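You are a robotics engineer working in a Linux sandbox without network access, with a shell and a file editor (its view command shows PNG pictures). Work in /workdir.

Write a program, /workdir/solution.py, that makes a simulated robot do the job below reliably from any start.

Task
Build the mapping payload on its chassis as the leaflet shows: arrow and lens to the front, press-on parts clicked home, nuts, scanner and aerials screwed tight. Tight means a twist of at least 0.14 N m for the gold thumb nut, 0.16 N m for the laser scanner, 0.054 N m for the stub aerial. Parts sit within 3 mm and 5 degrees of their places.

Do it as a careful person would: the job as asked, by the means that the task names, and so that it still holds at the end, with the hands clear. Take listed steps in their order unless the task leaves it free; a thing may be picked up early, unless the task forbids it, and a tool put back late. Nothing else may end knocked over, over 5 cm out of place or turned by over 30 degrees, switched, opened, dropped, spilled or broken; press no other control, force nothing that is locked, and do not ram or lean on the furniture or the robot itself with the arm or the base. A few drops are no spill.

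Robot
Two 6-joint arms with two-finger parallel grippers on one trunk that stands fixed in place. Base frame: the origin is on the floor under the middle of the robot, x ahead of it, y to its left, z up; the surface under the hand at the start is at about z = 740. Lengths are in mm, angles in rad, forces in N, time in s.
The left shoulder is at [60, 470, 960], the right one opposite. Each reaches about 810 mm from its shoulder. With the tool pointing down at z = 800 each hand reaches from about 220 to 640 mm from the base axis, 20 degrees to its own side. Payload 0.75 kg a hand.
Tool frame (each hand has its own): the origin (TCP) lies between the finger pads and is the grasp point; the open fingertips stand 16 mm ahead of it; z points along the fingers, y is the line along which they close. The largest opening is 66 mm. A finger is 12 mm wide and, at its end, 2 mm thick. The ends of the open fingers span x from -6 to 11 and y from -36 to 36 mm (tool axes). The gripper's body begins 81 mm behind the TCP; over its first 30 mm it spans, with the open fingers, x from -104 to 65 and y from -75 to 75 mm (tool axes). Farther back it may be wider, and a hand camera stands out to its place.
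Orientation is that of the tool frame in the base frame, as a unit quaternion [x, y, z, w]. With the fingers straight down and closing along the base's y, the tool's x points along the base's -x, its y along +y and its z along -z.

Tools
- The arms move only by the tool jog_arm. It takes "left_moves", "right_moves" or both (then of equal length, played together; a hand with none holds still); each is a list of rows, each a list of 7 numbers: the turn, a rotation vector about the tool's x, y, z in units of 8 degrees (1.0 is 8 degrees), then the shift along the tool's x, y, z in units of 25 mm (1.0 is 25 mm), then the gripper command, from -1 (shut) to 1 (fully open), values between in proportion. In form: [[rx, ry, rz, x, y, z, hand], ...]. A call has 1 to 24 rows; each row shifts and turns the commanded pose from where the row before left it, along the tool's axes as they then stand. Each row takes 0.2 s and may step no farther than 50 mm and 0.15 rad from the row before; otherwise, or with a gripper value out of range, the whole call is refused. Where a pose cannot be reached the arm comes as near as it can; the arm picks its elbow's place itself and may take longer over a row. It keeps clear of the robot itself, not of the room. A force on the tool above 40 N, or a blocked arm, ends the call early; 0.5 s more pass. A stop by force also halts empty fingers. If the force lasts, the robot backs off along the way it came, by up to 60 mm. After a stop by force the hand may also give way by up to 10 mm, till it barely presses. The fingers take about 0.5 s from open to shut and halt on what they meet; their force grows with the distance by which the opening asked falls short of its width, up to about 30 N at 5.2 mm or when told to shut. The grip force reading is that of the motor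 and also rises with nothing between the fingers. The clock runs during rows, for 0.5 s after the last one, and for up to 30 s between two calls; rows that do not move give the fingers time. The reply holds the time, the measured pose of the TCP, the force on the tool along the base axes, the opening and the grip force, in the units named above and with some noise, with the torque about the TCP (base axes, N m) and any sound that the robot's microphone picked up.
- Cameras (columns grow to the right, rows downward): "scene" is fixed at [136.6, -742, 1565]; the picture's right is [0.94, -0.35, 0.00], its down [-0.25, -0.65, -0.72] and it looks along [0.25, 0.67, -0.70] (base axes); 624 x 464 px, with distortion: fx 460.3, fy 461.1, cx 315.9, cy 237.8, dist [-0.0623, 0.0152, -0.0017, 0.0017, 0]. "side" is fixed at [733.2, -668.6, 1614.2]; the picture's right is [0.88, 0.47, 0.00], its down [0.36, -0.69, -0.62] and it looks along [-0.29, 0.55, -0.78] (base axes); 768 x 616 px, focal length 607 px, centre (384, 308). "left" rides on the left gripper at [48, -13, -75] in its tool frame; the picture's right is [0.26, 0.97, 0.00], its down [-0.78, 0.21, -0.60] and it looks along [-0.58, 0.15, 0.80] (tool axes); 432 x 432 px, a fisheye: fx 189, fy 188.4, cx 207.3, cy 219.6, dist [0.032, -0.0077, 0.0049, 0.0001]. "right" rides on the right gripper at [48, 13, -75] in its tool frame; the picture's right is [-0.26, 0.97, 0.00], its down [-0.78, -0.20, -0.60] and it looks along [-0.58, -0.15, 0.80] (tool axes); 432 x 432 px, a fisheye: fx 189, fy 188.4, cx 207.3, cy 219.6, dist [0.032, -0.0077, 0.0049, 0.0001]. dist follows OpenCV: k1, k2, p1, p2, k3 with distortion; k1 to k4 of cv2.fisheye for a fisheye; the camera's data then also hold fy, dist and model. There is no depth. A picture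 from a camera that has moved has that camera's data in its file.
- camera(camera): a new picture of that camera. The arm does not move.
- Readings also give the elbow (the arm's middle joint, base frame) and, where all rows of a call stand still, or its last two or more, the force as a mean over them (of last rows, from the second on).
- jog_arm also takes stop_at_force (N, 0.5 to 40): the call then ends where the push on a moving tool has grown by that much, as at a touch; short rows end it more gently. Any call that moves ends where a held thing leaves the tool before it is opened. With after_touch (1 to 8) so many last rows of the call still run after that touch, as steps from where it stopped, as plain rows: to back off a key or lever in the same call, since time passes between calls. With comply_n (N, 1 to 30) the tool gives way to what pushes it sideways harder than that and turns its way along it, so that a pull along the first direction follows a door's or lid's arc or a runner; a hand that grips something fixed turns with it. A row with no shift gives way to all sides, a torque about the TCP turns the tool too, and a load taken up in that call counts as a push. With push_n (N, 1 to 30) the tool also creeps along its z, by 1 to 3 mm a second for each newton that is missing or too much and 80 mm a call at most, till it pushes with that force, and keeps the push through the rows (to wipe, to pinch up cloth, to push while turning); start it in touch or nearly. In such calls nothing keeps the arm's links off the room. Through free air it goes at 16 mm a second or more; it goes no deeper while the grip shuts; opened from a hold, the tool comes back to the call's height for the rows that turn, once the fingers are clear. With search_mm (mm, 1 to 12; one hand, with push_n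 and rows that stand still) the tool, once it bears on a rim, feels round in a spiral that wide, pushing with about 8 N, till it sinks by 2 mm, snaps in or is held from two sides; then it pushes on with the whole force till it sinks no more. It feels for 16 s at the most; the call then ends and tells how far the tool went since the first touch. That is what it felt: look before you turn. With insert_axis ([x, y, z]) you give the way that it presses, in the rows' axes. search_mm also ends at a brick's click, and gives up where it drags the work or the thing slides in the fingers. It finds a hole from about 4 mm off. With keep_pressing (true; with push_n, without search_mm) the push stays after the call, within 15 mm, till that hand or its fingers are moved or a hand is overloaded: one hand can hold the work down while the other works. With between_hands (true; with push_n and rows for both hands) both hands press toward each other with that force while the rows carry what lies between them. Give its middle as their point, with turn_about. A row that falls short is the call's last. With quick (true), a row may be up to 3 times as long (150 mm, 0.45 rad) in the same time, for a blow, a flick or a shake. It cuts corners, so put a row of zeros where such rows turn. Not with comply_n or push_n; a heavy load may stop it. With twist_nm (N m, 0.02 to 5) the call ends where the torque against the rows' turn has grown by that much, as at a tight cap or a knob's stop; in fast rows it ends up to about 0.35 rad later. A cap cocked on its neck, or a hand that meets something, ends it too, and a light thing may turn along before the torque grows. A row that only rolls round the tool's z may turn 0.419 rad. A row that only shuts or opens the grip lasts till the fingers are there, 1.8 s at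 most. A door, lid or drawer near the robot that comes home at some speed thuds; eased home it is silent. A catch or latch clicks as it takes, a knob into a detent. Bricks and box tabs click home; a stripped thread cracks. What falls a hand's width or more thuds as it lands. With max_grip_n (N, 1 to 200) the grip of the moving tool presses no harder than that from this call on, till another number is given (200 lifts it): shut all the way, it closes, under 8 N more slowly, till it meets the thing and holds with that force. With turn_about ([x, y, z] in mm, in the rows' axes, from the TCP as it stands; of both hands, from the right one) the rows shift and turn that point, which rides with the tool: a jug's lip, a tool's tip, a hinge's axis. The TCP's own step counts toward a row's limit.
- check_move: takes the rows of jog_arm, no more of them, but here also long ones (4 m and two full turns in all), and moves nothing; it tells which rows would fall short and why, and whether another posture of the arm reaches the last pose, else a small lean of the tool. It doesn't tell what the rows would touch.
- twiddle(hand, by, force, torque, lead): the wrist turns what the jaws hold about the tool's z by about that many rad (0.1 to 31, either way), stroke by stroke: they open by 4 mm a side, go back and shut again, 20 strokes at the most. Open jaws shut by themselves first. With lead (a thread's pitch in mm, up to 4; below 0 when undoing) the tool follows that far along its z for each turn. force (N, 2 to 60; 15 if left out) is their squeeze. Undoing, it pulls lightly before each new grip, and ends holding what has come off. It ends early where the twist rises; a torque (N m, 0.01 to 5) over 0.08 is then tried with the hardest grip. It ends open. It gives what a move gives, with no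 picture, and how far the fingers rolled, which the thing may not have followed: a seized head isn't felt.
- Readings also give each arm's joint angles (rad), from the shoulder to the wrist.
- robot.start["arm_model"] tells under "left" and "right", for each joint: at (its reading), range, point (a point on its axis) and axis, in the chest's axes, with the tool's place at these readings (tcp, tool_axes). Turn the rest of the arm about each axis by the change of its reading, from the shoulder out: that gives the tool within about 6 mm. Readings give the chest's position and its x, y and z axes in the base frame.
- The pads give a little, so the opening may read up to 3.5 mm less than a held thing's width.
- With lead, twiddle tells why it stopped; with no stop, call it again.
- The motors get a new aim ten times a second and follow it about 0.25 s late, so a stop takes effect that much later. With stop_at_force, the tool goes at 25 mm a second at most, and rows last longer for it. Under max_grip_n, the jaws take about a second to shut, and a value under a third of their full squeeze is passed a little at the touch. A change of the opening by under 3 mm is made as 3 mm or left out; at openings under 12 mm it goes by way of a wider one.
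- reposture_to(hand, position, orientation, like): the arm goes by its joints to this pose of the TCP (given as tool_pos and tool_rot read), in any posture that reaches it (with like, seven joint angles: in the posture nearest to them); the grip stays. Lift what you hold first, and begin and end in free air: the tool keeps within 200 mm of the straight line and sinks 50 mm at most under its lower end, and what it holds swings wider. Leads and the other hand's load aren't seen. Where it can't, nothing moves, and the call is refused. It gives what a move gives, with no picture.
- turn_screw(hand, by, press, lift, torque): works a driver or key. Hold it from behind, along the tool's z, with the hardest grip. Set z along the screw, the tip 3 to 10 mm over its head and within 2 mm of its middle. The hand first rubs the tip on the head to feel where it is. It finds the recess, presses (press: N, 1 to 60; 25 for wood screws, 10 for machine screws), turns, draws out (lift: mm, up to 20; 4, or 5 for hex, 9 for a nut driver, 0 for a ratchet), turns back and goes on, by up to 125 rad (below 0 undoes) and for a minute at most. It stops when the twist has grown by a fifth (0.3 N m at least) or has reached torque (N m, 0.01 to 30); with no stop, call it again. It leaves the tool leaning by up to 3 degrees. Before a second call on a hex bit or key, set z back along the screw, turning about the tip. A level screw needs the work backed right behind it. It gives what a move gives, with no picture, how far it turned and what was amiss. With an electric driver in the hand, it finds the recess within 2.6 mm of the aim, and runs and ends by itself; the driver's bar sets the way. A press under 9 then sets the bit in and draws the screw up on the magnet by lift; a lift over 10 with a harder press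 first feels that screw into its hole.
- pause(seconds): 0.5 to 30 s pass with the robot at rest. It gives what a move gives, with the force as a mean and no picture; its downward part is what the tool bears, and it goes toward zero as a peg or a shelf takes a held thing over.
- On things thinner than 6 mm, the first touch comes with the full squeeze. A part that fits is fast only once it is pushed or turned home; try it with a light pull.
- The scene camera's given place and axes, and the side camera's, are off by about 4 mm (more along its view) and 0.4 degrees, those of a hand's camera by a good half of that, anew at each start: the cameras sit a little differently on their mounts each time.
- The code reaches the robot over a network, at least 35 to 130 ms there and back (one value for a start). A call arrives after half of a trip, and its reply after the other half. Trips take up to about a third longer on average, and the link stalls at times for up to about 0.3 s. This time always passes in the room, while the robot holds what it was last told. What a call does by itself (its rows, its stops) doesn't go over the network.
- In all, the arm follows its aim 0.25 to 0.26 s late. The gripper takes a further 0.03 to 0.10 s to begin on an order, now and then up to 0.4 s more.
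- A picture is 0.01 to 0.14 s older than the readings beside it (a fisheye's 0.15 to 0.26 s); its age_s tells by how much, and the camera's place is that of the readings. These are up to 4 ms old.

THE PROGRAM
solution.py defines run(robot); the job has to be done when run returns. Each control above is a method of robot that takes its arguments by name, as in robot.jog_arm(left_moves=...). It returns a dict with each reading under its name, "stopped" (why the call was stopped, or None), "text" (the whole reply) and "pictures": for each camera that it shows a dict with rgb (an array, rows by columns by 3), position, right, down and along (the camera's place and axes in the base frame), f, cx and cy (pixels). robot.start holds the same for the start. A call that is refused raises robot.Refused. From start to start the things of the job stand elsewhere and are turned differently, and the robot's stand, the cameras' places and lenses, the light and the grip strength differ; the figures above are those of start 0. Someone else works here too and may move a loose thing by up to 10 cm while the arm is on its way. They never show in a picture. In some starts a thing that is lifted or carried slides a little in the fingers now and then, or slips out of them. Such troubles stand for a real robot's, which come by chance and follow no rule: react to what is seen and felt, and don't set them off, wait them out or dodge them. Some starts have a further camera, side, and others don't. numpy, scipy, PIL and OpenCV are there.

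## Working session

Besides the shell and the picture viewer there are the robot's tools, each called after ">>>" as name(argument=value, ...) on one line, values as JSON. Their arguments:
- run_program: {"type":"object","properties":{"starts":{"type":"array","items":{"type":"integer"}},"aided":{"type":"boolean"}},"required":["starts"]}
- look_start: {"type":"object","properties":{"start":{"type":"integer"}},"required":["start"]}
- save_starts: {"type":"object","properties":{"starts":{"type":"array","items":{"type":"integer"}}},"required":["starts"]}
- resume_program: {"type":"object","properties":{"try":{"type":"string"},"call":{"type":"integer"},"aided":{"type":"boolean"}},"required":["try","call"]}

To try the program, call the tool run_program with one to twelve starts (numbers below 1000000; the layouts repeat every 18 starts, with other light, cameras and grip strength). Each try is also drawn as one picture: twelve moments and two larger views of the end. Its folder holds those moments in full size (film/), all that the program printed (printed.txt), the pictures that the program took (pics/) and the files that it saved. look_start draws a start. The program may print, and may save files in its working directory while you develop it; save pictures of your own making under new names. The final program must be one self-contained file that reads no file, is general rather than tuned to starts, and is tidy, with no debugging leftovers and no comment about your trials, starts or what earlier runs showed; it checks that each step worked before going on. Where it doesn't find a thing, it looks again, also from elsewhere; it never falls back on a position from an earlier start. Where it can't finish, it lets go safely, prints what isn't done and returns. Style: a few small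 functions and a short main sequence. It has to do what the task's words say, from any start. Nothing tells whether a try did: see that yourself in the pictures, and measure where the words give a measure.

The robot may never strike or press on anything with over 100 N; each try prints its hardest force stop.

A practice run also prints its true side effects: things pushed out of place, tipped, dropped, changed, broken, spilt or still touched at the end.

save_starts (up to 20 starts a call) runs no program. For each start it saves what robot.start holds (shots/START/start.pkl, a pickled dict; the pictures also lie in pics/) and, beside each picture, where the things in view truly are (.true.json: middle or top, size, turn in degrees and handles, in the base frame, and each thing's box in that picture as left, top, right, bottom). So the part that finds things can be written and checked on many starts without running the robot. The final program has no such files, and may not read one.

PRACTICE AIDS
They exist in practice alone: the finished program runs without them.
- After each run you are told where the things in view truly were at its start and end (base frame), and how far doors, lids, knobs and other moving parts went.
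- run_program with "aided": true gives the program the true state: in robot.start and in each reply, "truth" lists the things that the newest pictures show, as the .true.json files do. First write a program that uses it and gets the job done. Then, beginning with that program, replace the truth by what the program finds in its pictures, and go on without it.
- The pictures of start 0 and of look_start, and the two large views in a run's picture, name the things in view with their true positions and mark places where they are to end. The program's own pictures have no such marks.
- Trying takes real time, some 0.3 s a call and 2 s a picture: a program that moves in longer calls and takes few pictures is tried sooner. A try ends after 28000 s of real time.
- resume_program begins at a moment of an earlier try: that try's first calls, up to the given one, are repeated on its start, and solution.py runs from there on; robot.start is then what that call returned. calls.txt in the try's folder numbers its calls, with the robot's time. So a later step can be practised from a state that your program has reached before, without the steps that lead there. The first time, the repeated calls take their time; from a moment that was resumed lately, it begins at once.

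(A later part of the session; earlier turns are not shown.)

View /workdir/v/m.png

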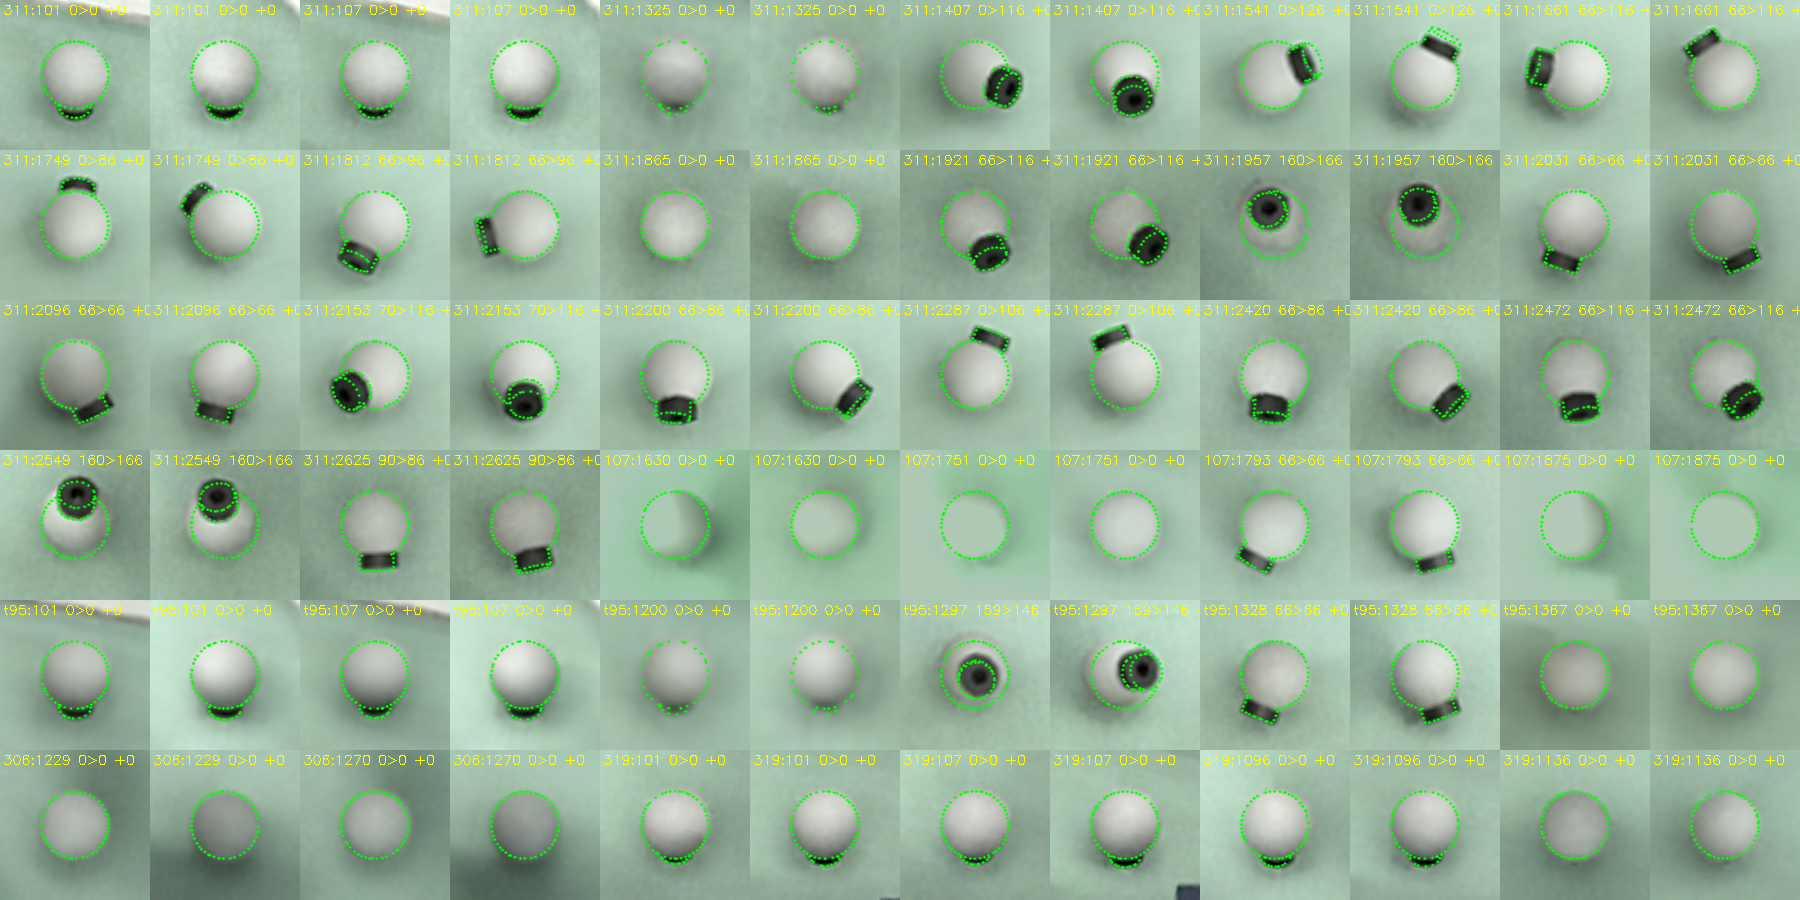

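>>> run_program(starts=[311,107,95], aided=true)

```text
start 311: the program ran to its end; ended at 1447 s after 1050 calls; force stops 16, the hardest at 48 N; side effects: none; picture: runs/050_start311/film.png
truly, at the start (base frame, mm): sensor deck middle [631.0, 209.0, 774.0], turned -177.0 degrees; red heat sink middle [307.0, 165.0, 749.0], turned -165.0 degrees; orange motion sensor middle [383.0, 324.0, 750.0], turned -22.0 degrees; blue bridge middle [580.0, -388.0, 767.0], turned 177.0 degrees; blue damper middle [563.0, 376.0, 748.0], turned -157.0 degrees; blue damper middle [479.0, 286.0, 748.0], turned 4.0 degrees; blue damper middle [353.0, 283.0, 748.0], turned 11.0 degrees; blue damper middle [286.0, -111.0, 748.0], turned -52.0 degrees; computer board middle [304.0, 4.0, 748.0], turned -106.0 degrees; small fan middle [591.0, 463.0, 746.0], turned 144.0 degrees; white camera middle [547.0, -208.0, 751.0], turned 30.0 degrees; gold thumb nut middle [431.0, -270.0, 746.0], turned -97.0 degrees; gold thumb nut middle [337.0, -372.0, 746.0], turned -96.0 degrees; laser scanner middle [496.0, -502.0, 766.0], turned -126.0 degrees; red data drive middle [373.0, -248.0, 746.0], turned 0.0 degrees; stub aerial middle [472.0, -351.0, 787.0], turned -90.0 degrees
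truly, at the end (base frame, mm): sensor deck middle [631.0, 209.0, 774.0], turned -177.0 degrees; red heat sink middle [307.0, 165.0, 749.0], turned -165.0 degrees; orange motion sensor middle [383.0, 324.0, 750.0], turned -22.0 degrees; blue bridge middle [580.0, -388.0, 767.0], turned 177.0 degrees; blue damper middle [563.0, 376.0, 748.0], turned -157.0 degrees; blue damper middle [479.0, 286.0, 748.0], turned 4.0 degrees; blue damper middle [353.0, 283.0, 748.0], turned 11.0 degrees; blue damper middle [286.0, -111.0, 748.0], turned -52.0 degrees; computer board middle [304.0, 4.0, 748.0], turned -106.0 degrees; small fan middle [591.0, 463.0, 746.0], turned 144.0 degrees; white camera middle [547.0, -208.0, 751.0], turned 30.0 degrees; gold thumb nut middle [431.0, -270.0, 746.0], turned -97.0 degrees; gold thumb nut middle [337.0, -372.0, 746.0], turned -96.0 degrees; laser scanner middle [496.0, -502.0, 766.0], turned -126.0 degrees; red data drive middle [373.0, -248.0, 746.0], turned 0.0 degrees; stub aerial middle [472.0, -351.0, 787.0], turned -90.0 degrees
Setback: the marker does not click.
Setback: the marker did not stay as it was put.
Setback: CLICKED.
Setback: CLICKED.
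Setback: CLICKED.
Setback: CLICKED.
Setback: CLICKED.
Setback: the left arm was held up.
Setback: the marker does not click.
Setback: the left arm was held up.

start 107: the program ran to its end; ended at 1221 s after 819 calls; force stops 1, the hardest at 51 N; side effects: none; picture: runs/050_start107/film.png
truly, at the start (base frame, mm): sensor deck middle [659.0, 197.0, 783.0], turned 93.0 degrees; red heat sink middle [455.0, 186.0, 749.0], turned 11.0 degrees; orange motion sensor middle [552.0, 118.0, 750.0], turned 12.0 degrees; blue bridge middle [632.0, -198.0, 767.0], turned -175.0 degrees; blue damper middle [550.0, 316.0, 748.0], turned -168.0 degrees; blue damper middle [349.0, 130.0, 748.0], turned -61.0 degrees; blue damper middle [387.0, 256.0, 748.0], turned 95.0 degrees; blue damper middle [424.0, 47.0, 748.0], turned 16.0 degrees; computer board middle [550.0, 189.0, 748.0], turned -61.0 degrees; small fan middle [519.0, 368.0, 746.0], turned 110.0 degrees; white camera middle [432.0, -508.0, 751.0], turned -140.0 degrees; gold thumb nut middle [395.0, -285.0, 746.0], turned -109.0 degrees; gold thumb nut middle [503.0, -292.0, 746.0], turned 99.0 degrees; laser scanner middle [413.0, -378.0, 766.0], turned -93.0 degrees; red data drive middle [669.0, -417.0, 746.0], turned -164.0 degrees; stub aerial middle [572.0, -351.0, 787.0], turned -90.0 degrees
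truly, at the end (base frame, mm): sensor deck middle [659.0, 197.0, 783.0], turned 93.0 degrees; red heat sink middle [455.0, 186.0, 749.0], turned 11.0 degrees; orange motion sensor middle [553.0, 118.0, 750.0], turned 15.0 degrees; blue bridge middle [632.0, -198.0, 767.0], turned -175.0 degrees; blue damper middle [550.0, 316.0, 748.0], turned -168.0 degrees; blue damper middle [349.0, 130.0, 748.0], turned -61.0 degrees; blue damper middle [387.0, 256.0, 748.0], turned 95.0 degrees; blue damper middle [424.0, 47.0, 748.0], turned 16.0 degrees; computer board middle [550.0, 189.0, 748.0], turned -61.0 degrees; small fan middle [519.0, 368.0, 746.0], turned 110.0 degrees; white camera middle [432.0, -508.0, 751.0], turned -140.0 degrees; gold thumb nut middle [395.0, -285.0, 746.0], turned -109.0 degrees; gold thumb nut middle [503.0, -292.0, 746.0], turned 99.0 degrees; laser scanner middle [413.0, -378.0, 766.0], turned -93.0 degrees; red data drive middle [669.0, -417.0, 746.0], turned -164.0 degrees; stub aerial middle [572.0, -351.0, 787.0], turned -90.0 degrees
Setback: CLICKED.
Setback: the marker is nowhere to be seen.
Setback: the marker slipped out of the fingers.
Setback: the right arm was held up.
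Setback: the marker did not stay as it was put.
Setback: the marker is not where it was.
Setback: the left arm was held up.
Setback: CLICKED.
Setback: the marker is nowhere to be seen.
Setback: the marker is nowhere to be seen.

start 95: the program ran to its end; ended at 1332 s after 860 calls; force stops 0; side effects: none; picture: runs/050_start95/film.png
truly, at the start (base frame, mm): sensor deck middle [631.0, 209.0, 774.0], turned -177.0 degrees; red heat sink middle [307.0, 165.0, 749.0], turned -165.0 degrees; orange motion sensor middle [383.0, 324.0, 750.0], turned -22.0 degrees; blue bridge middle [580.0, -388.0, 767.0], turned 177.0 degrees; blue damper middle [563.0, 376.0, 748.0], turned -157.0 degrees; blue damper middle [479.0, 286.0, 748.0], turned 4.0 degrees; blue damper middle [353.0, 283.0, 748.0], turned 11.0 degrees; blue damper middle [286.0, -111.0, 748.0], turned -52.0 degrees; computer board middle [304.0, 4.0, 748.0], turned -106.0 degrees; small fan middle [591.0, 463.0, 746.0], turned 144.0 degrees; white camera middle [547.0, -208.0, 751.0], turned 30.0 degrees; gold thumb nut middle [431.0, -270.0, 746.0], turned -97.0 degrees; gold thumb nut middle [337.0, -372.0, 746.0], turned -96.0 degrees; laser scanner middle [496.0, -502.0, 766.0], turned -126.0 degrees; red data drive middle [373.0, -248.0, 746.0], turned 0.0 degrees; stub aerial middle [472.0, -351.0, 787.0], turned -90.0 degrees
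truly, at the end (base frame, mm): sensor deck middle [631.0, 209.0, 774.0], turned -177.0 degrees; red heat sink middle [307.0, 165.0, 749.0], turned -165.0 degrees; orange motion sensor middle [383.0, 324.0, 750.0], turned -22.0 degrees; blue bridge middle [580.0, -388.0, 767.0], turned 177.0 degrees; blue damper middle [563.0, 376.0, 748.0], turned -157.0 degrees; blue damper middle [479.0, 286.0, 748.0], turned 4.0 degrees; blue damper middle [353.0, 283.0, 748.0], turned 11.0 degrees; blue damper middle [286.0, -111.0, 748.0], turned -52.0 degrees; computer board middle [304.0, 4.0, 748.0], turned -106.0 degrees; small fan middle [591.0, 463.0, 746.0], turned 144.0 degrees; white camera middle [547.0, -208.0, 751.0], turned 30.0 degrees; gold thumb nut middle [431.0, -270.0, 746.0], turned -97.0 degrees; gold thumb nut middle [337.0, -372.0, 746.0], turned -96.0 degrees; laser scanner middle [496.0, -502.0, 766.0], turned -126.0 degrees; red data drive middle [373.0, -248.0, 746.0], turned 0.0 degrees; stub aerial middle [472.0, -351.0, 787.0], turned -90.0 degrees
Setback: the marker does not click.
Setback: CLICKED.
Setback: the marker is not where it was.
Setback: the marker is nowhere to be seen.
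Setback: the marker is nowhere to be seen.
Setback: the marker is nowhere to be seen.
Setback: the marker is nowhere to be seen.
Setback: the marker is nowhere to be seen.
Setback: the marker is nowhere to be seen.
Setback: the marker is nowhere to be seen.
```

```bash
cd /workdir; for r in 311 107 95; do echo == $r; grep "inspect\|PLAN\|held\|SETBACK\|lies\|search\|CHECK\|wriggle\|push\|\*\*" runs/050_start$r/notes.txt | cut -c1-150 | awk '/wriggle/{w++; l=$0; next} /push/{p=$0; next} /\*\*/{s++; if (s>1) next} {if (w) print "   (" w " wriggles) " l; if (p) print "   " p; w=0; p=""; if ($0 !~ /\*\*/) s=0; print}' | head -75; done
```

```text
== 311
94 148s CHECKPOINT t0 call 94
101 189s inspect marker 1.09 1.00 
101 189s PLAN marker 1.35 left True [ 0.41 -0.41 -0.82] [ 0.57 -0.   -0.82] [393.36  60.76 801.99] 1.00
119 219s held 0.58 [-0.78 -0.13 -1.82  0.01 -0.26  0.14] gap 17.50 of 18
   (15 wriggles) 174 275s wriggle 17 [-2.59  0.72  0.26] [-3.6  9.3 23.4] False
   181 285s push 24 [ 3.69  0.15 -5.15] [ 5.63 -2.47 27.7 ] 0 
181 285s SETBACK the marker does not click 
193 302s lies 0.50 
193 302s CHECKPOINT t1 call 193
200 311s inspect marker 0.84 -0.44 
200 311s PLAN marker 7.05 left False [-0.61  0.19 -0.77] [ 0.41  0.71 -0.57] [498.1  416.72 741.63] 0.93
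212 327s held 0.50 [ 1.25 -0.31 -1.13  0.29 -2.92 -0.9 ] gap 17.30 of 18.11
223 344s lies 0.10 
223 344s SETBACK the marker did not stay as it was put 
224 347s CHECKPOINT t2 call 224
232 361s inspect marker 0.98 1.00 
232 361s PLAN marker 0.70 right True [ 0.33 -0.09 -0.94] [ 0.    0.34 -0.94] [393.66  60.34 802.04] 1.00
246 380s held 0.56 [ 2.44 -0.05 -1.1  -0.66 -0.46  0.28] gap 17.30 of 18
   263 406s push 9 [ 0.75 -0.15 -0.79] [-6.57 -9.27 14.11] 0 
264 407s ** snap 
   (1 wriggles) 264 407s wriggle 9 [ 0.32 -0.46 -1.12] [ 2.3 -0.1 20.8] True
265 408s SETBACK CLICKED 
266 410s ** pop 
277 425s lies 0.59 
277 425s CHECKPOINT t3 call 277
284 434s inspect marker 1.03 1.00 
284 434s PLAN marker 0.26 right True [-0.09 -0.   -1.  ] [ 0.    0.09 -1.  ] [ 392.31 -163.81  829.98] 1.00
294 449s held 0.53 [ 2.53  0.02 -0.17 -0.13  3.19 -0.21] gap 17.30 of 18
   332 487s push 6 [ 0.71  0.11 -0.11] [-1.07 -0.35 11.22] 0 
333 488s ** snap 
   333 488s push 9 [ 0.78  0.16 -1.17] [ 1.4   1.42 14.59] 1 
334 489s SETBACK CLICKED 
335 492s ** pop 
346 506s lies 0.54 
346 506s CHECKPOINT t4 call 346
355 522s inspect marker -0.09 -0.94 
364 532s search marker 160 0.93 [525.   475.27 744.06]
370 542s inspect marker 1.12 0.07 
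370 542s PLAN marker 1.42 left False [ 0.29  0.49 -0.82] [-0.   -0.77 -0.64] [440.   440.16 740.07] 1.00
384 562s held 0.59 [ -0.18   1.19  -1.26  -4.76 -14.13   4.39] gap 17.00 of 18.11
394 578s lies 0.69 
401 589s inspect marker 0.96 1.00 
401 589s PLAN marker 0.26 left True [-0.09  0.15 -0.98] [-0.05 -0.17 -0.98] [393.6   60.28 801.97] 1.00
411 605s held 0.58 [ 1.55 -0.17 -0.77 -0.15  1.86  0.08] gap 17.30 of 18
436 637s ** snap 
   436 637s push 6 [-0.54 -0.12 -0.76] [-0.84  1.87 11.75] 1 
437 638s SETBACK CLICKED 
438 640s ** pop 
450 656s lies 0.60 
450 656s CHECKPOINT t5 call 450
457 665s inspect marker 1.02 1.00 
457 665s PLAN marker 1.69 left True [ 0.   -0.71 -0.71] [ 0.5  -0.5  -0.71] [ 392.52 -163.82  829.85] 1.00
469 682s held 0.60 [ 0.68 -0.02 -1.57  0.03  0.14 -0.36] gap 17.30 of 18
   486 710s push 9 [-0.52 -0.3  -0.09] [-6.76 14.13 16.39] 0 
487 711s ** snap 
   (1 wriggles) 487 711s wriggle 9 [-0.48 -0.1   2.26] [-10.   19.5  18.7] True
488 712s SETBACK CLICKED 
489 715s ** None stopped in row 7 (left hand): the held thing left the tool; the commanded pose is now the measured one
490 717s CHECKPOINT t6 call 490
500 739s inspect marker 1.01 1.00 
500 739s PLAN marker 0.77 left True [ 0.17 -0.3  -0.94] [-0.   -0.34 -0.94] [393.68  60.24 801.87] 1.00
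513 763s held 0.56 [ 0.73 -0.07 -0.73  0.16  0.7  -0.49] gap 17.30 of 18
   (1 wriggles) 526 777s wriggle 9 [-1.33  0.83  1.15] [-0.2  1.8 17.6] False
   525 776s push 9 [-0.18 -0.91  0.04] [-3.44  5.21 15.25] 0 
527 778s ** snap 
   (1 wriggles) 527 778s wriggle 9 [-1.44  0.9   0.15] [ 2.   0.2 19.5] True
528 779s SETBACK CLICKED 
529 781s ** pop 
540 795s lies 0.54 
540 795s CHECKPOINT t7 call 540
547 803s inspect marker 0.96 1.00 
547 803s PLAN marker 1.83 left True [ 0.61  0.36 -0.71] [ 0.5  -0.5  -0.71] [ 392.58 -163.73  829.79] 1.00
559 821s held 0.58 [-0.38 -0.03 -0.01 -0.39 -0.57 -0.08] gap 17.30 of 18
630 899s ** None stopped in row 3 (left hand): the force on the tool passed its limit at 47 N (the readings are from after the stop); the commanded po
661 930s SETBACK the left arm was held up 
== 107
93 141s CHECKPOINT t0 call 93
99 180s inspect marker 0.81 1.00 
99 180s PLAN marker 0.73 left True [ 0.11 -0.41 -0.91] [ 0.11 -0.41 -0.91] [500.29  61.69 801.81] 1.00
117 207s held 0.60 [-1.32  0.1  -0.97  0.11 -0.74 -0.04] gap 17.50 of 18
   133 223s push 9 [-0.97  0.31  0.06] [ 7.6  -6.84  4.65] 0 
134 224s ** snap 
   (1 wriggles) 134 224s wriggle 9 [-0.14 -0.13  1.53] [-9.2  7.4 15.5] True
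135 225s SETBACK CLICKED 
136 227s ** None stopped in row 7 (left hand): the held thing left the tool; the commanded pose is now the measured one
137 229s CHECKPOINT t1 call 137
148 246s search marker 160 0.60 [647.69 100.4  755.38]
154 255s inspect marker 0.39 -0.94 
154 255s search marker 160 0.56 [509.32  44.89 765.79]
160 264s inspect marker 0.45 -0.94 
205 326s search marker inf 0.59 [677.67 279.25 760.18]
215 348s inspect marker 0.48 -0.94 
215 348s search marker inf 0.44 [634.   273.83 740.  ]
221 356s inspect marker 0.42 -0.94 
221 356s SETBACK the marker is nowhere to be seen 
222 359s CHECKPOINT t2 call 222
230 372s inspect marker 0.78 1.00 
230 372s PLAN marker 1.09 right True [-0.   -0.64 -0.77] [ 0.56  0.32 -0.76] [500.08  61.61 801.7 ] 1.00
240 386s held 0.51 [ 1.46  0.09 -0.91  0.12  0.76 -0.37] gap 17.30 of 18
290 440s ** None stopped in row 5 (right hand): the held thing left the tool; the commanded pose is now the measured one
290 440s SETBACK the marker slipped out of the fingers 
291 442s CHECKPOINT t3 call 291
294 452s SETBACK the right arm was held up 
295 455s CHECKPOINT t4 call 295
307 475s search marker 160 0.76 [548.43 141.04 744.06]
313 486s inspect marker 0.97 -0.28 
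313 486s PLAN marker 15.48 left False [ 0.04 -0.17 -0.98] [-0.59 -0.34 -0.74] [269.37  55.36 748.67] 0.02
326 508s held 0.45 [-0.21  0.14 -1.57 -0.24 -1.8  -0.47] gap 21.40 of 21.49
336 522s lies 0.37 
336 522s SETBACK the marker did not stay as it was put 
337 525s CHECKPOINT t5 call 337
344 535s inspect marker 0.93 0.24 
344 535s PLAN marker 9.84 left False [-0.21 -0.61 -0.77] [ 0.4   0.23 -0.89] [463.76 273.2  743.33] 0.67
355 554s held 0.59 [ 0.13 -0.04 -1.44 -0.79 -1.27 -0.47] gap 19.70 of 20.87
365 568s lies 0.45 
372 577s inspect marker 0.86 1.00 
372 577s PLAN marker 3.67 left False [ 0.04 -0.17 -0.98] [ 0.12 -0.12 -0.98] [320.   0. 740.] 1.00
382 589s held 0.58 [ 0.9  -0.1  -1.46  0.57  2.53  0.57] gap 17.50 of 18
392 603s lies 0.45 
399 611s inspect marker 0.85 1.00 
399 611s PLAN marker 0.44 right True [ 0.02  0.08 -1.  ] [ 0.09  0.02 -1.  ] [ 500.74 -161.99  829.66] 1.00
406 630s SETBACK the marker is not where it was 
407 632s CHECKPOINT t6 call 407
466 719s search marker inf 0.73 [394.    14.95 740.  ]
472 732s inspect marker 0.84 1.00 
472 732s PLAN marker 0.59 left True [ 0.3  -0.17 -0.94] [ 0.33 -0.09 -0.94] [500.44  62.   801.56] 1.00
486 756s held 0.59 [ 0.56 -0.06 -1.93  0.4   0.38  0.46] gap 17.50 of 18
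549 817s ** None stopped in row 5 (left hand): the force on the tool passed its limit at 51 N (the readings are from after the stop); the commanded po
549 817s SETBACK the left arm was held up 
561 833s lies 0.17 
562 836s CHECKPOINT t7 call 562
569 844s inspect marker -0.03 -0.94 
578 855s search marker 160 0.86 [290.29 102.16 744.06]
584 865s inspect marker 1.01 0.41 
584 865s PLAN marker 2.10 left False [ 0.3   0.17 -0.94] [-0.35 -0.61 -0.71] [260.09 140.16 740.08] 1.00
594 882s held 0.50 [-0.12 -0.02 -0.16 -0.13  0.44 -0.01] gap 17.30 of 18.11
604 897s lies 0.57 
611 908s inspect marker 0.86 1.00 
611 908s PLAN marker 1.75 right True [-0.29  0.5  -0.82] [-0.15  0.55 -0.82] [ 500.88 -162.    829.59] 1.00
628 936s held 0.59 [ 1.49 -0.09 -0.64 -0.02  0.76  0.26] gap 17.30 of 18
   644 952s push 6 [ 0.25 -0.37  0.01] [-4.51 -1.81 12.48] 0 
645 954s ** snap 
   645 954s push 9 [-0.02 -0.68 -0.93] [-0.71 -0.6  16.72] 1 
646 955s SETBACK CLICKED 
647 957s ** pop 
658 970s lies 0.51 
658 970s CHECKPOINT t8 call 658
665 980s inspect marker -0.03 -0.94 
722 1062s search marker inf 0.62 [678.72 277.49 760.09]
731 1083s inspect marker 0.60 -0.94 
731 1083s search marker inf 0.45 [631.9  100.91 755.21]
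== 95
94 146s CHECKPOINT t0 call 94
101 189s inspect marker 1.14 1.00 
101 189s PLAN marker 1.36 left True [ 0.41 -0.4  -0.82] [ 0.57 -0.   -0.82] [393.46  60.42 802.01] 1.00
119 217s held 0.61 [-0.69 -0.1  -1.3  -0.03 -0.33  0.09] gap 17.50 of 18
   (2 wriggles) 152 251s wriggle 9 [ 3.6   4.38 -1.56] [ 1.5 -5.9 14.7] False
   157 258s push 18 [ 1.11  0.48 -2.12] [ 4.53 -3.71 21.12] 0 
157 258s SETBACK the marker does not click 
169 274s lies 0.46 
169 274s CHECKPOINT t1 call 169
176 283s inspect marker 0.86 -0.44 
176 283s PLAN marker 11.02 left False [-0.49 -0.31 -0.82] [-0.13  0.22 -0.97] [441.81 430.43 744.66] 0.37
188 301s held 0.54 [ 2.32  0.05  1.01 -0.76 -0.58  0.1 ] gap 17.10 of 17.90
199 317s lies 0.63 
207 329s inspect marker 1.07 0.24 
207 329s PLAN marker 0.88 left False [ 0.09 -0.64 -0.77] [-0.   -0.57 -0.82] [440.   440.18 740.08] 1.00
217 346s held 0.46 [-0.07  0.03 -0.67 -0.04  0.8  -0.16] gap 17.20 of 18.11
228 366s lies 0.65 
235 377s inspect marker 0.93 1.00 
235 377s PLAN marker 1.71 left True [ 0.17 -0.62 -0.77] [ 0.16 -0.62 -0.77] [ 392.4  -163.81  830.12] 1.00
245 392s held 0.56 [ 0.08 -0.08 -0.77  0.   -0.3  -0.43] gap 17.50 of 18
   291 442s push 9 [-1.12  0.75 -0.71] [  9.57 -16.09   6.35] 0 
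292 443s ** snap 
   (1 wriggles) 292 443s wriggle 9 [ 0.62 -0.42  1.01] [-9.5 15.3 14.5] True
293 444s SETBACK CLICKED 
294 446s ** None stopped in row 5 (left hand): the held thing left the tool; the commanded pose is now the measured one
295 449s CHECKPOINT t2 call 295
304 468s inspect marker 0.98 1.00 
304 468s PLAN marker 0.70 right True [ 0.33 -0.09 -0.94] [ 0.    0.34 -0.94] [393.78  60.15 801.87] 1.00
308 478s SETBACK the marker is not where it was 
309 481s CHECKPOINT t3 call 309
317 496s inspect marker -0.07 -0.94 
326 506s search marker 160 0.56 [ 530.59 -208.44  744.06]
332 514s inspect marker 0.55 -0.94 
381 590s search marker inf 0.57 [ 522.7  -213.19  740.  ]
387 602s inspect marker 0.49 -0.94 
387 602s search marker inf 0.46 [288.25  -1.75 749.37]
393 612s inspect marker 0.42 -0.94 
393 612s SETBACK the marker is nowhere to be seen 
394 615s CHECKPOINT t4 call 394
403 626s search marker 160 0.47 [ 366.82 -257.83  751.61]
409 635s inspect marker 0.34 -0.94 
409 635s search marker 160 0.43 [ 526.65 -231.04  765.57]
415 644s inspect marker 0.42 -0.94 
463 717s search marker inf 0.55 [ 522.7  -214.25  740.  ]
469 729s inspect marker 0.44 -0.94 
469 729s search marker inf 0.42 [288.39  -1.75 749.37]
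475 739s inspect marker 0.43 -0.94 
475 739s SETBACK the marker is nowhere to be seen 
476 742s CHECKPOINT t5 call 476
533 826s search marker inf 0.51 [ 522.7  -213.19  740.  ]
539 838s inspect marker 0.48 -0.94 
539 838s search marker inf 0.45 [288.39  -1.75 749.38]
545 848s inspect marker 0.44 -0.94 
545 848s SETBACK the marker is nowhere to be seen 
546 851s CHECKPOINT t6 call 546
555 860s search marker 160 0.38 [296.81  -5.89 749.38]
561 868s inspect marker 0.37 -0.94 
610 943s search marker inf 0.55 [ 522.7  -214.25  740.  ]
616 956s inspect marker 0.47 -0.94 
616 956s search marker inf 0.42 [ 412.95 -137.05  766.08]
622 965s inspect marker 0.24 0.41 
622 965s SETBACK the marker is nowhere to be seen 
623 968s CHECKPOINT t7 call 623
632 976s search marker 160 0.45 [302.44 -10.67 749.37]
638 987s inspect marker 0.35 -0.94 
638 987s search marker 160 0.41 [ 365.95 -256.28  751.62]
644 996s inspect marker 0.36 -0.94 
692 1069s search marker inf 0.53 [ 523.05 -213.19  740.  ]
698 1081s inspect marker 0.46 -0.94 
698 1081s search marker inf 0.41 [296.81  -4.56 749.38]
704 1090s inspect marker 0.30 -0.94 
704 1090s SETBACK the marker is nowhere to be seen 
705 1093s CHECKPOINT t8 call 705
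714 1102s search marker 160 0.42 [ 377.4  -156.9   768.28]
721 1116s inspect marker 0.34 0.41 
```

```bash
cd /workdir && f(){ awk -v a=$2 -v b=$3 '$1>=a && $1<=b' runs/050_start$1/notes.txt | grep -v " load \| settle " | cut -c1-240; echo; }; f 95 119 158; f 311 119 175 | head -32; f 311 559 640 | head -34; f 107 486 549; f 107 240 295
```

```text
119 217s held 0.61 [-0.69 -0.1  -1.3  -0.03 -0.33  0.09] gap 17.50 of 18
122 222s look 0.65 0.62 [-5.16  1.8  31.01] 
124 224s look 0.65 0.59 [-5.87 -0.11 13.51] 
127 227s land [0.39 0.43] 0.09
134 233s sweep 0.50 (-2.2 0.4 6.1) (-2.1 0.4 6.2) (-1.7 0.4 6.1) (-1.3 0.5 6.1) (0.2 0.8 6.0) (0.6 1.0 5.9) (1.6 2.0 5.4) (2.9 2.8 4.5) False False
137 236s look 0.65 0.56 [-4.83  1.51 15.26] 
140 239s land [0.38 0.39] -0.05
145 243s sweep 1.28 (-2.2 1.7 5.9) (-2.1 1.7 5.9) (-1.7 1.8 5.8) (-0.4 2.3 5.2) (1.0 2.2 4.5) (2.3 2.2 3.5) False False
147 246s sink [2.85 2.57 2.77] [ 0.12 -2.43  8.14]
148 246s look 0.64 0.49 [3.27 2.85 3.11] 
149 247s push 6 [-0.46  0.42 -0.09] [ 0.68 -2.03 10.08] 0 
150 249s push 9 [-0.13  0.19 -1.21] [ 3.99 -5.12 12.71] 0 
151 250s wriggle 9 [ 2.86  3.44 -0.44] [-5.6  5.1 13.9] False
152 251s wriggle 9 [ 3.6   4.38 -1.56] [ 1.5 -5.9 14.7] False
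153 252s push 6 [ 0.17 -0.01 -0.11] [ 2.35 -5.75 12.31] 0 
154 254s push 9 [ 0.38 -0.03 -0.5 ] [ 2.68 -7.28 14.93] 0 
155 255s push 12 [ 0.5 -0.2 -1. ] [ 2.53 -5.47 18.1 ] 0 
156 256s push 15 [ 0.62 -0.04 -1.19] [ 3.08 -3.36 19.24] 0 
157 258s push 18 [ 1.11  0.48 -2.12] [ 4.53 -3.71 21.12] 0 
157 258s SETBACK the marker does not click 

119 219s held 0.58 [-0.78 -0.13 -1.82  0.01 -0.26  0.14] gap 17.50 of 18
122 224s look 0.63 0.59 [-4.86  2.34 32.13] 
124 225s look 0.64 0.53 [-6.8   0.49 13.61] 
127 229s land [ 1.93 -0.56] 0.42
132 233s sweep 0.42 (-0.7 -0.6 6.4) (-0.8 -0.5 6.5) (-0.7 -0.2 6.4) (0.4 0.6 5.8) (1.2 1.3 5.4) (2.1 1.9 4.8) False False
135 235s look 0.64 0.52 [-3.38 -0.62 15.4 ] 
138 239s land [1.73 0.85] 0.01
143 243s sweep 0.76 (-0.9 2.1 6.0) (-0.8 2.2 6.0) (-0.3 2.3 5.8) (-0.2 2.3 5.7) (0.8 1.7 5.3) (2.2 2.0 4.2) False False
145 245s sink [3.51 2.81 2.95] [0.71 1.33 9.61]
147 248s sink [4.48 3.78 1.05] [-3.94  5.4   6.98]
148 248s look 0.62 0.36 [4.76 3.74 1.08] 
151 251s look 0.65 0.43 [-4.13 -1.49 15.35] 
154 254s land [-0.22  0.13] -1.99
154 254s sweep -0.76 (-2.8 -1.1 4.0) False False
156 257s sink [-2.57 -0.98  3.61] [-2.05  0.32 12.31]
157 257s look 0.66 0.40 [-2.43 -1.22  3.34] 
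158 258s push 6 [-0.09  0.34 -0.08] [ 0.38 -1.77 11.97] 0 
159 260s push 9 [-0.45  0.81 -1.05] [ 1.61 -3.52 15.93] 0 
160 261s wriggle 9 [-3.13 -0.56  1.87] [-10.8  12.1  17.7] False
161 262s wriggle 9 [-3.07 -0.28  1.69] [-0.8 -3.3 19.2] False
162 263s wriggle 9 [-3.16 -0.37  1.65] [ 2.6 -4.6 17. ] False
163 264s wriggle 9 [-3.06 -0.41  1.67] [-1.   0.9 16. ] False
164 265s wriggle 9 [-3.05 -0.42  1.67] [-2.7  5.  15.8] False
165 266s wriggle 13 [-2.94 -0.37  1.52] [-10.   13.7  21.1] False
166 267s wriggle 13 [-2.64  0.12  1.19] [-0.6 -4.2 24.4] False
167 268s wriggle 13 [-2.84  0.28  0.99] [ 2.2 -4.4 22.3] False
168 269s wriggle 13 [-2.89  0.35  0.97] [-0.6  3.2 20. ] False
169 270s wriggle 13 [-2.87  0.28  0.94] [-4.1  7.5 20.4] False
170 271s wriggle 17 [-2.81  0.34  0.83] [-8.6 11.  27.1] False
171 272s wriggle 17 [-2.55  0.46  0.51] [-0.6 -2.6 28.7] False
172 273s wriggle 17 [-2.52  0.72  0.36] [ 5.1 -5.7 26.2] False
173 274s wriggle 17 [-2.52  0.76  0.32] [-0.4  4.  24.6] False
559 821s held 0.58 [-0.38 -0.03 -0.01 -0.39 -0.57 -0.08] gap 17.30 of 18
562 827s look 0.61 0.53 [-6.22  1.07 31.47] 
564 828s look 0.59 0.54 [-3.78  1.07 20.88] 
567 832s land [5.5  1.51] 14.80
570 836s land [2.58 0.9 ] 15.14
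577 842s sweep -1.83 (-0.0 0.9 21.1) (-2.3 0.6 21.0) (-3.2 0.6 20.9) (-2.7 0.6 20.8) (-1.0 0.3 20.9) (-0.3 0.6 20.8) (0.9 0.4 20.6) (2.1 0.6 20.4) False False
580 845s look 0.59 0.56 [-3.13  1.41 21.45] 
583 849s land [5.19 0.97] 14.17
583 849s sweep 1.11 (2.6 2.2 20.2) False False
586 852s look 0.60 0.50 [-2.61  1.93 21.37] 
589 856s land [5.94 3.62] 13.82
592 860s land [3.4  1.85] 12.52
595 863s land [0.99 0.34] 12.64
603 870s sweep -5.58 (-1.6 -0.9 18.6) (-2.0 -1.0 18.9) (-1.7 -1.2 18.9) (-1.6 -1.2 18.8) (-1.3 -1.3 18.9) (-0.9 -1.4 18.9) (-0.0 -1.5 18.4) (2.0 -1.4 17.6) (3.3 -1.5 17.2) False False
606 873s look 0.62 0.49 [-4.12 -1.31 21.19] 
609 877s land [ 5.71 -2.38] 14.55
612 880s land [ 2.64 -2.16] 14.46
615 884s land [ 0.51 -1.96] 14.16
625 892s sweep 4.64 (-3.1 -1.5 20.2) (-3.9 -1.5 20.2) (-3.9 -1.5 20.2) (-3.3 -1.4 20.2) (-3.1 -1.3 20.0) (-1.5 -0.6 19.0) (-1.2 -0.4 18.9) (1.1 0.5 17.7) (1.4 0.2 16.8) (1.5 0.2 16.8) (1.7 0.2 16.8) False False
628 895s look 0.61 0.50 [-0.04  0.38 26.12] 
630 899s ** None stopped in row 3 (left hand): the force on the tool passed its limit at 47 N (the readings are from after the stop); the commanded pose is now the mea
631 900s land [4.68 0.51] 19.40
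639 907s ** None stopped in row 1 (left hand): the force on the tool passed its limit at 40 N (the readings are from after the stop); the commanded pose is now the mea

486 756s held 0.59 [ 0.56 -0.06 -1.93  0.4   0.38  0.46] gap 17.50 of 18
489 760s look 0.60 0.60 [-7.42 -0.26 30.85] 
491 761s look 0.59 0.58 [-3.11  0.05 21.57] 
494 765s land [7.44 3.03] 13.00
497 768s land [7.14 3.03] 12.84
500 772s land [ 0.27 -2.79] 13.73
508 778s sweep -4.10 (-2.3 -2.8 19.7) (-4.3 -3.7 19.7) (-4.4 -3.9 19.6) (-4.1 -3.9 19.5) (-3.9 -4.0 19.5) (-3.7 -4.2 19.7) (-3.5 -4.3 19.7) (-3.0 -4.3 19.7) (-2.2 -4.4 19.3) False False
511 780s look 0.58 0.61 [-2.6  -4.1  21.07] 
514 784s land [ 5.56 -3.39] 14.04
517 788s land [ 5.83 -2.28] 13.91
520 791s land [ 3.87 -1.44] 12.86
528 797s sweep 5.93 (1.3 -0.2 18.9) (0.3 -0.2 19.0) (-0.1 -0.2 19.0) (-0.3 -0.0 19.1) (-0.3 0.1 19.0) (-0.2 0.2 19.1) (-0.0 0.2 18.9) (0.5 0.8 18.5) (1.5 1.5 18.2) False False
531 800s look 0.59 0.58 [-3.58  0.45 20.68] 
534 803s land [4.94 2.49] 9.38
537 806s land [1.1  0.41] 8.42
545 812s sweep -3.71 (-1.5 -0.9 14.4) (-1.6 -0.9 14.4) (-1.6 -0.9 14.4) (-1.4 -0.9 14.3) (-1.3 -1.0 14.3) (-1.4 -1.0 14.3) (-1.3 -0.9 14.3) (-1.1 -0.9 14.2) (-0.8 -1.1 14.3) False False
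548 815s look 0.58 0.56 [-6.31 -3.49 22.91] 
549 817s ** None stopped in row 5 (left hand): the force on the tool passed its limit at 51 N (the readings are from after the stop); the commanded pose is now the mea
549 817s SETBACK the left arm was held up 

240 386s held 0.51 [ 1.46  0.09 -0.91  0.12  0.76 -0.37] gap 17.30 of 18
244 394s look 0.63 0.49 [-7.18  0.81 33.  ] 
246 396s look 0.61 0.45 [-2.77 -0.24 22.1 ] 
249 400s land [ 6.06 -1.46] 15.57
249 400s sweep 0.50 (3.5 -1.5 21.6) False False
252 402s look 0.61 0.49 [-2.5  -0.23 22.98] 
255 406s land [ 5.37 -2.01] 15.99
258 409s land [ 4.02 -1.06] 15.41
266 415s sweep 3.47 (1.4 0.2 21.4) (-0.0 1.0 21.4) (-0.3 1.2 21.4) (-0.2 1.2 21.4) (-0.0 1.3 21.3) (0.2 1.3 21.1) (0.3 1.4 21.2) (2.0 1.6 21.1) (3.1 1.7 20.8) False False
269 418s look 0.61 0.45 [-2.62  1.83 22.42] 
272 422s land [5.63 1.7 ] 15.40
275 425s land [3.95 1.29] 14.18
283 431s sweep -3.28 (1.4 0.0 20.2) (-1.0 0.5 20.0) (-1.1 0.4 20.0) (-0.9 0.4 20.0) (-0.5 0.3 19.9) (-0.5 0.1 19.8) (0.1 0.2 19.8) (2.1 -0.5 19.2) (2.4 -0.6 19.1) False False
286 434s look 0.62 0.51 [-4.93  0.39 21.16] 
289 438s land [ 5.14 -1.75] 10.44
290 440s ** None stopped in row 5 (right hand): the held thing left the tool; the commanded pose is now the measured one
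290 440s SETBACK the marker slipped out of the fingers 
291 442s CHECKPOINT t3 call 291
294 452s SETBACK the right arm was held up 
295 455s CHECKPOINT t4 call 295
```

```bash
cd /workdir && ls && cat build.py && diff -r src_049 src; wc -l src/*.py
```

```text
a1.py
a2.py
a3.py
an0.py
at.py
base0.py
build.py
dev.py
dims
dims_mount_left.npy
dims_mount_right.npy
e1.py
e10.py
e11.py
e12.py
e13.py
e14.py
e15.py
e2.py
e3.py
e4.py
e5.py
e6.py
e7.py
e8.py
e9.py
ed.py
el.py
ends.py
fitall.py
fv.py
g1.py
g2.py
g3.py
g4.py
g5.py
g6.py
g7.py
geo.py
handm.py
harness.py
jl.py
jl2.py
k1.pkl
k1.py
k2.py
lagplot.py
leaf.py
leaf2.py
lg.py
m1.py
m2.py
m3.py
ms.py
mv.py
nt.sh
p1.py
p2.py
p3.py
p38.py
p39.py
p40.py
p41.py
p42.py
p43.py
p44.py
p45.py
pics
pl.py
plall.sh
plot.py
pm.py
pp.py
pv.py
q.py
q10.py
q11.py
q2.py
q3.py
q4.py
q5.py
q6.py
q7.py
q8.py
q9.py
r1.py
r2.py
r3.py
r4.py
r5.py
r6.py
rep.py
runs
shots
show.py
show1.py
sol_045.py
solution.py
src
src_029
src_033
src_037
src_041
src_043
src_049
st.py
start0
sv.py
sv2.py
sv3.py
sv4.py
svall.sh
sz.py
t1.py
t10.py
t11.py
t12.py
t13.py
t2.py
t3.py
t4.py
t5.py
t6.py
t7.py
t8.py
t9.py
ts.py
tsall.sh
v
wo.py
"""python3 build.py [exp-file]: writes solution.py from src (and the dev harness when an experiment is named)."""
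import glob,sys,re
parts=sorted(glob.glob('/workdir/src/[a-y]_*.py'))
text='\n\n'.join(open(f).read().strip('\n')+'\n' for f in parts)
if len(sys.argv)>1:
    text="import os\nos.environ['OMP_NUM_THREADS']=os.environ['OPENBLAS_NUM_THREADS']='1'\n"+text+'\n\n'+open('/workdir/harness.py').read()+'\n\n'+open(sys.argv[1]).read()
    for a in sys.argv[2:]: text+='\n'+a+'\n'
else:
    text=''.join(l for l in text.splitlines(True) if not re.match(r'\s*note\(',l) and not l.rstrip().endswith('# dev'))
    text=open('/workdir/src/z_head.txt').read()+text
    assert not re.search(r'\b(note|truly|DEG|traceback)\b',text)
compile(text,'solution.py','exec'); open('/workdir/solution.py','w').write(text); print(len(text.splitlines()),'lines')
diff -r src_049/f_find.py src/f_find.py
180a181,192
> def by_stem(sights, marker):
>     """The pose of a marker whose ball was found. Only the dark stem shows whether it stands, or at what slant it lies."""
>     ball, foot = carry(marker.pose, 12 * UP), carry(marker.pose, marker.shape.points)[:, 2].min()
>     back = np.mean([sight.picture.pose[:3, 3] for sight in sights], 0) - ball
>     finds = []
>     for tilt, yaw in [(0, 0), *itertools.product(range(66, 180, 10), range(0, 360, 10))]:
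>         rise = foot + (9 if tilt else 12) - ball[2]
>         pose = shift(*ball + back * rise / back[2]) @ turn("z", yaw) @ turn("y", tilt) @ shift(z=-12)
>         finds.append(Find(np.mean([sight.match(marker.shape, pose, lattice(0.6, 3), 30).score for sight in sights]) - 55 * bool(tilt), pose))
>     return best(finds)[0].pose
> 
> 
diff -r src_049/g_plan.py src/g_plan.py
7a8
> NO_LEG = Leg(np.inf, None, None, False)
328c329
<     leg = Leg(np.inf, None, None, False)
---
>     leg = NO_LEG
diff -r src_049/h_skills.py src/h_skills.py
194c194,196
<     note(world, "inspect", thing.kind, find.score, truly(world, thing))
---
>         if thing.kind == "marker":
>             fitted(world, sights, thing, by_stem(sights, thing))
>     note(world, "inspect", thing.kind, find.score, thing.pose[2, 2], truly(world, thing))
diff -r src_049/i_handle.py src/i_handle.py
159c159
<         leg = plan(world, thing, goal, direct)
---
>         leg = NO_LEG if thing.kind == "marker" and thing.pose[2, 2] < 0.9 else plan(world, thing, goal, direct)
181a182,183
>         if thing.kind == "marker":
>             locate(world, thing)
266a269,277
> 
>     def wriggle(self):
>         """Circles under a growing push till a part that sticks on its pin clicks, or gives way in the fingers."""
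>         start = self.offset
>         for force, spot in itertools.product((9, 13, 17), ring(1.4, 5)):
>             if self.snapped or self.hand.stopped or self.offset[2] < min(start[2] - 2.5, 0):
>                 break
>             self.lean_on(force, *start[:2] + spot, self.offset[2])
>             note(self.world, "wriggle", force, self.offset, self.hand.force, self.snapped)
diff -r src_049/k_job.py src/k_job.py
34,37c34,40
<     clicking, rolling = thing.kind in CLICKING, thing.kind == "marker"
<     force_home(world, hand, thing.pose[:3, 3], 24 if rolling else 15 * clicking, 1, 2.8 if rolling else 9)
<     if rolling and not fitting.snapped:
<         raise Setback(f"the {thing.kind} does not click")
---
>     clicking = thing.kind in CLICKING
>     force_home(world, hand, thing.pose[:3, 3], 9 if thing.kind == "marker" else 15 * clicking, 1)
>     if thing.kind == "marker":
>         fitting.wriggle()
>         force_home(world, hand, thing.pose[:3, 3], 24, 1, 2)
>         if not fitting.snapped:
>             raise Setback("the marker does not click")
150c153
<     return any(attempt(install, world, part_for(world, step), step) for _ in range(12))
---
>     return any(attempt(install, world, part_for(world, step), step) for _ in range(20))
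   208 src/a_geometry.py
   163 src/b_parts.py
   195 src/c_camera.py
   194 src/d_arm.py
   282 src/e_world.py
   275 src/f_find.py
   359 src/g_plan.py
   216 src/h_skills.py
   313 src/i_handle.py
    89 src/j_screw.py
   169 src/k_job.py
  2463 total
```

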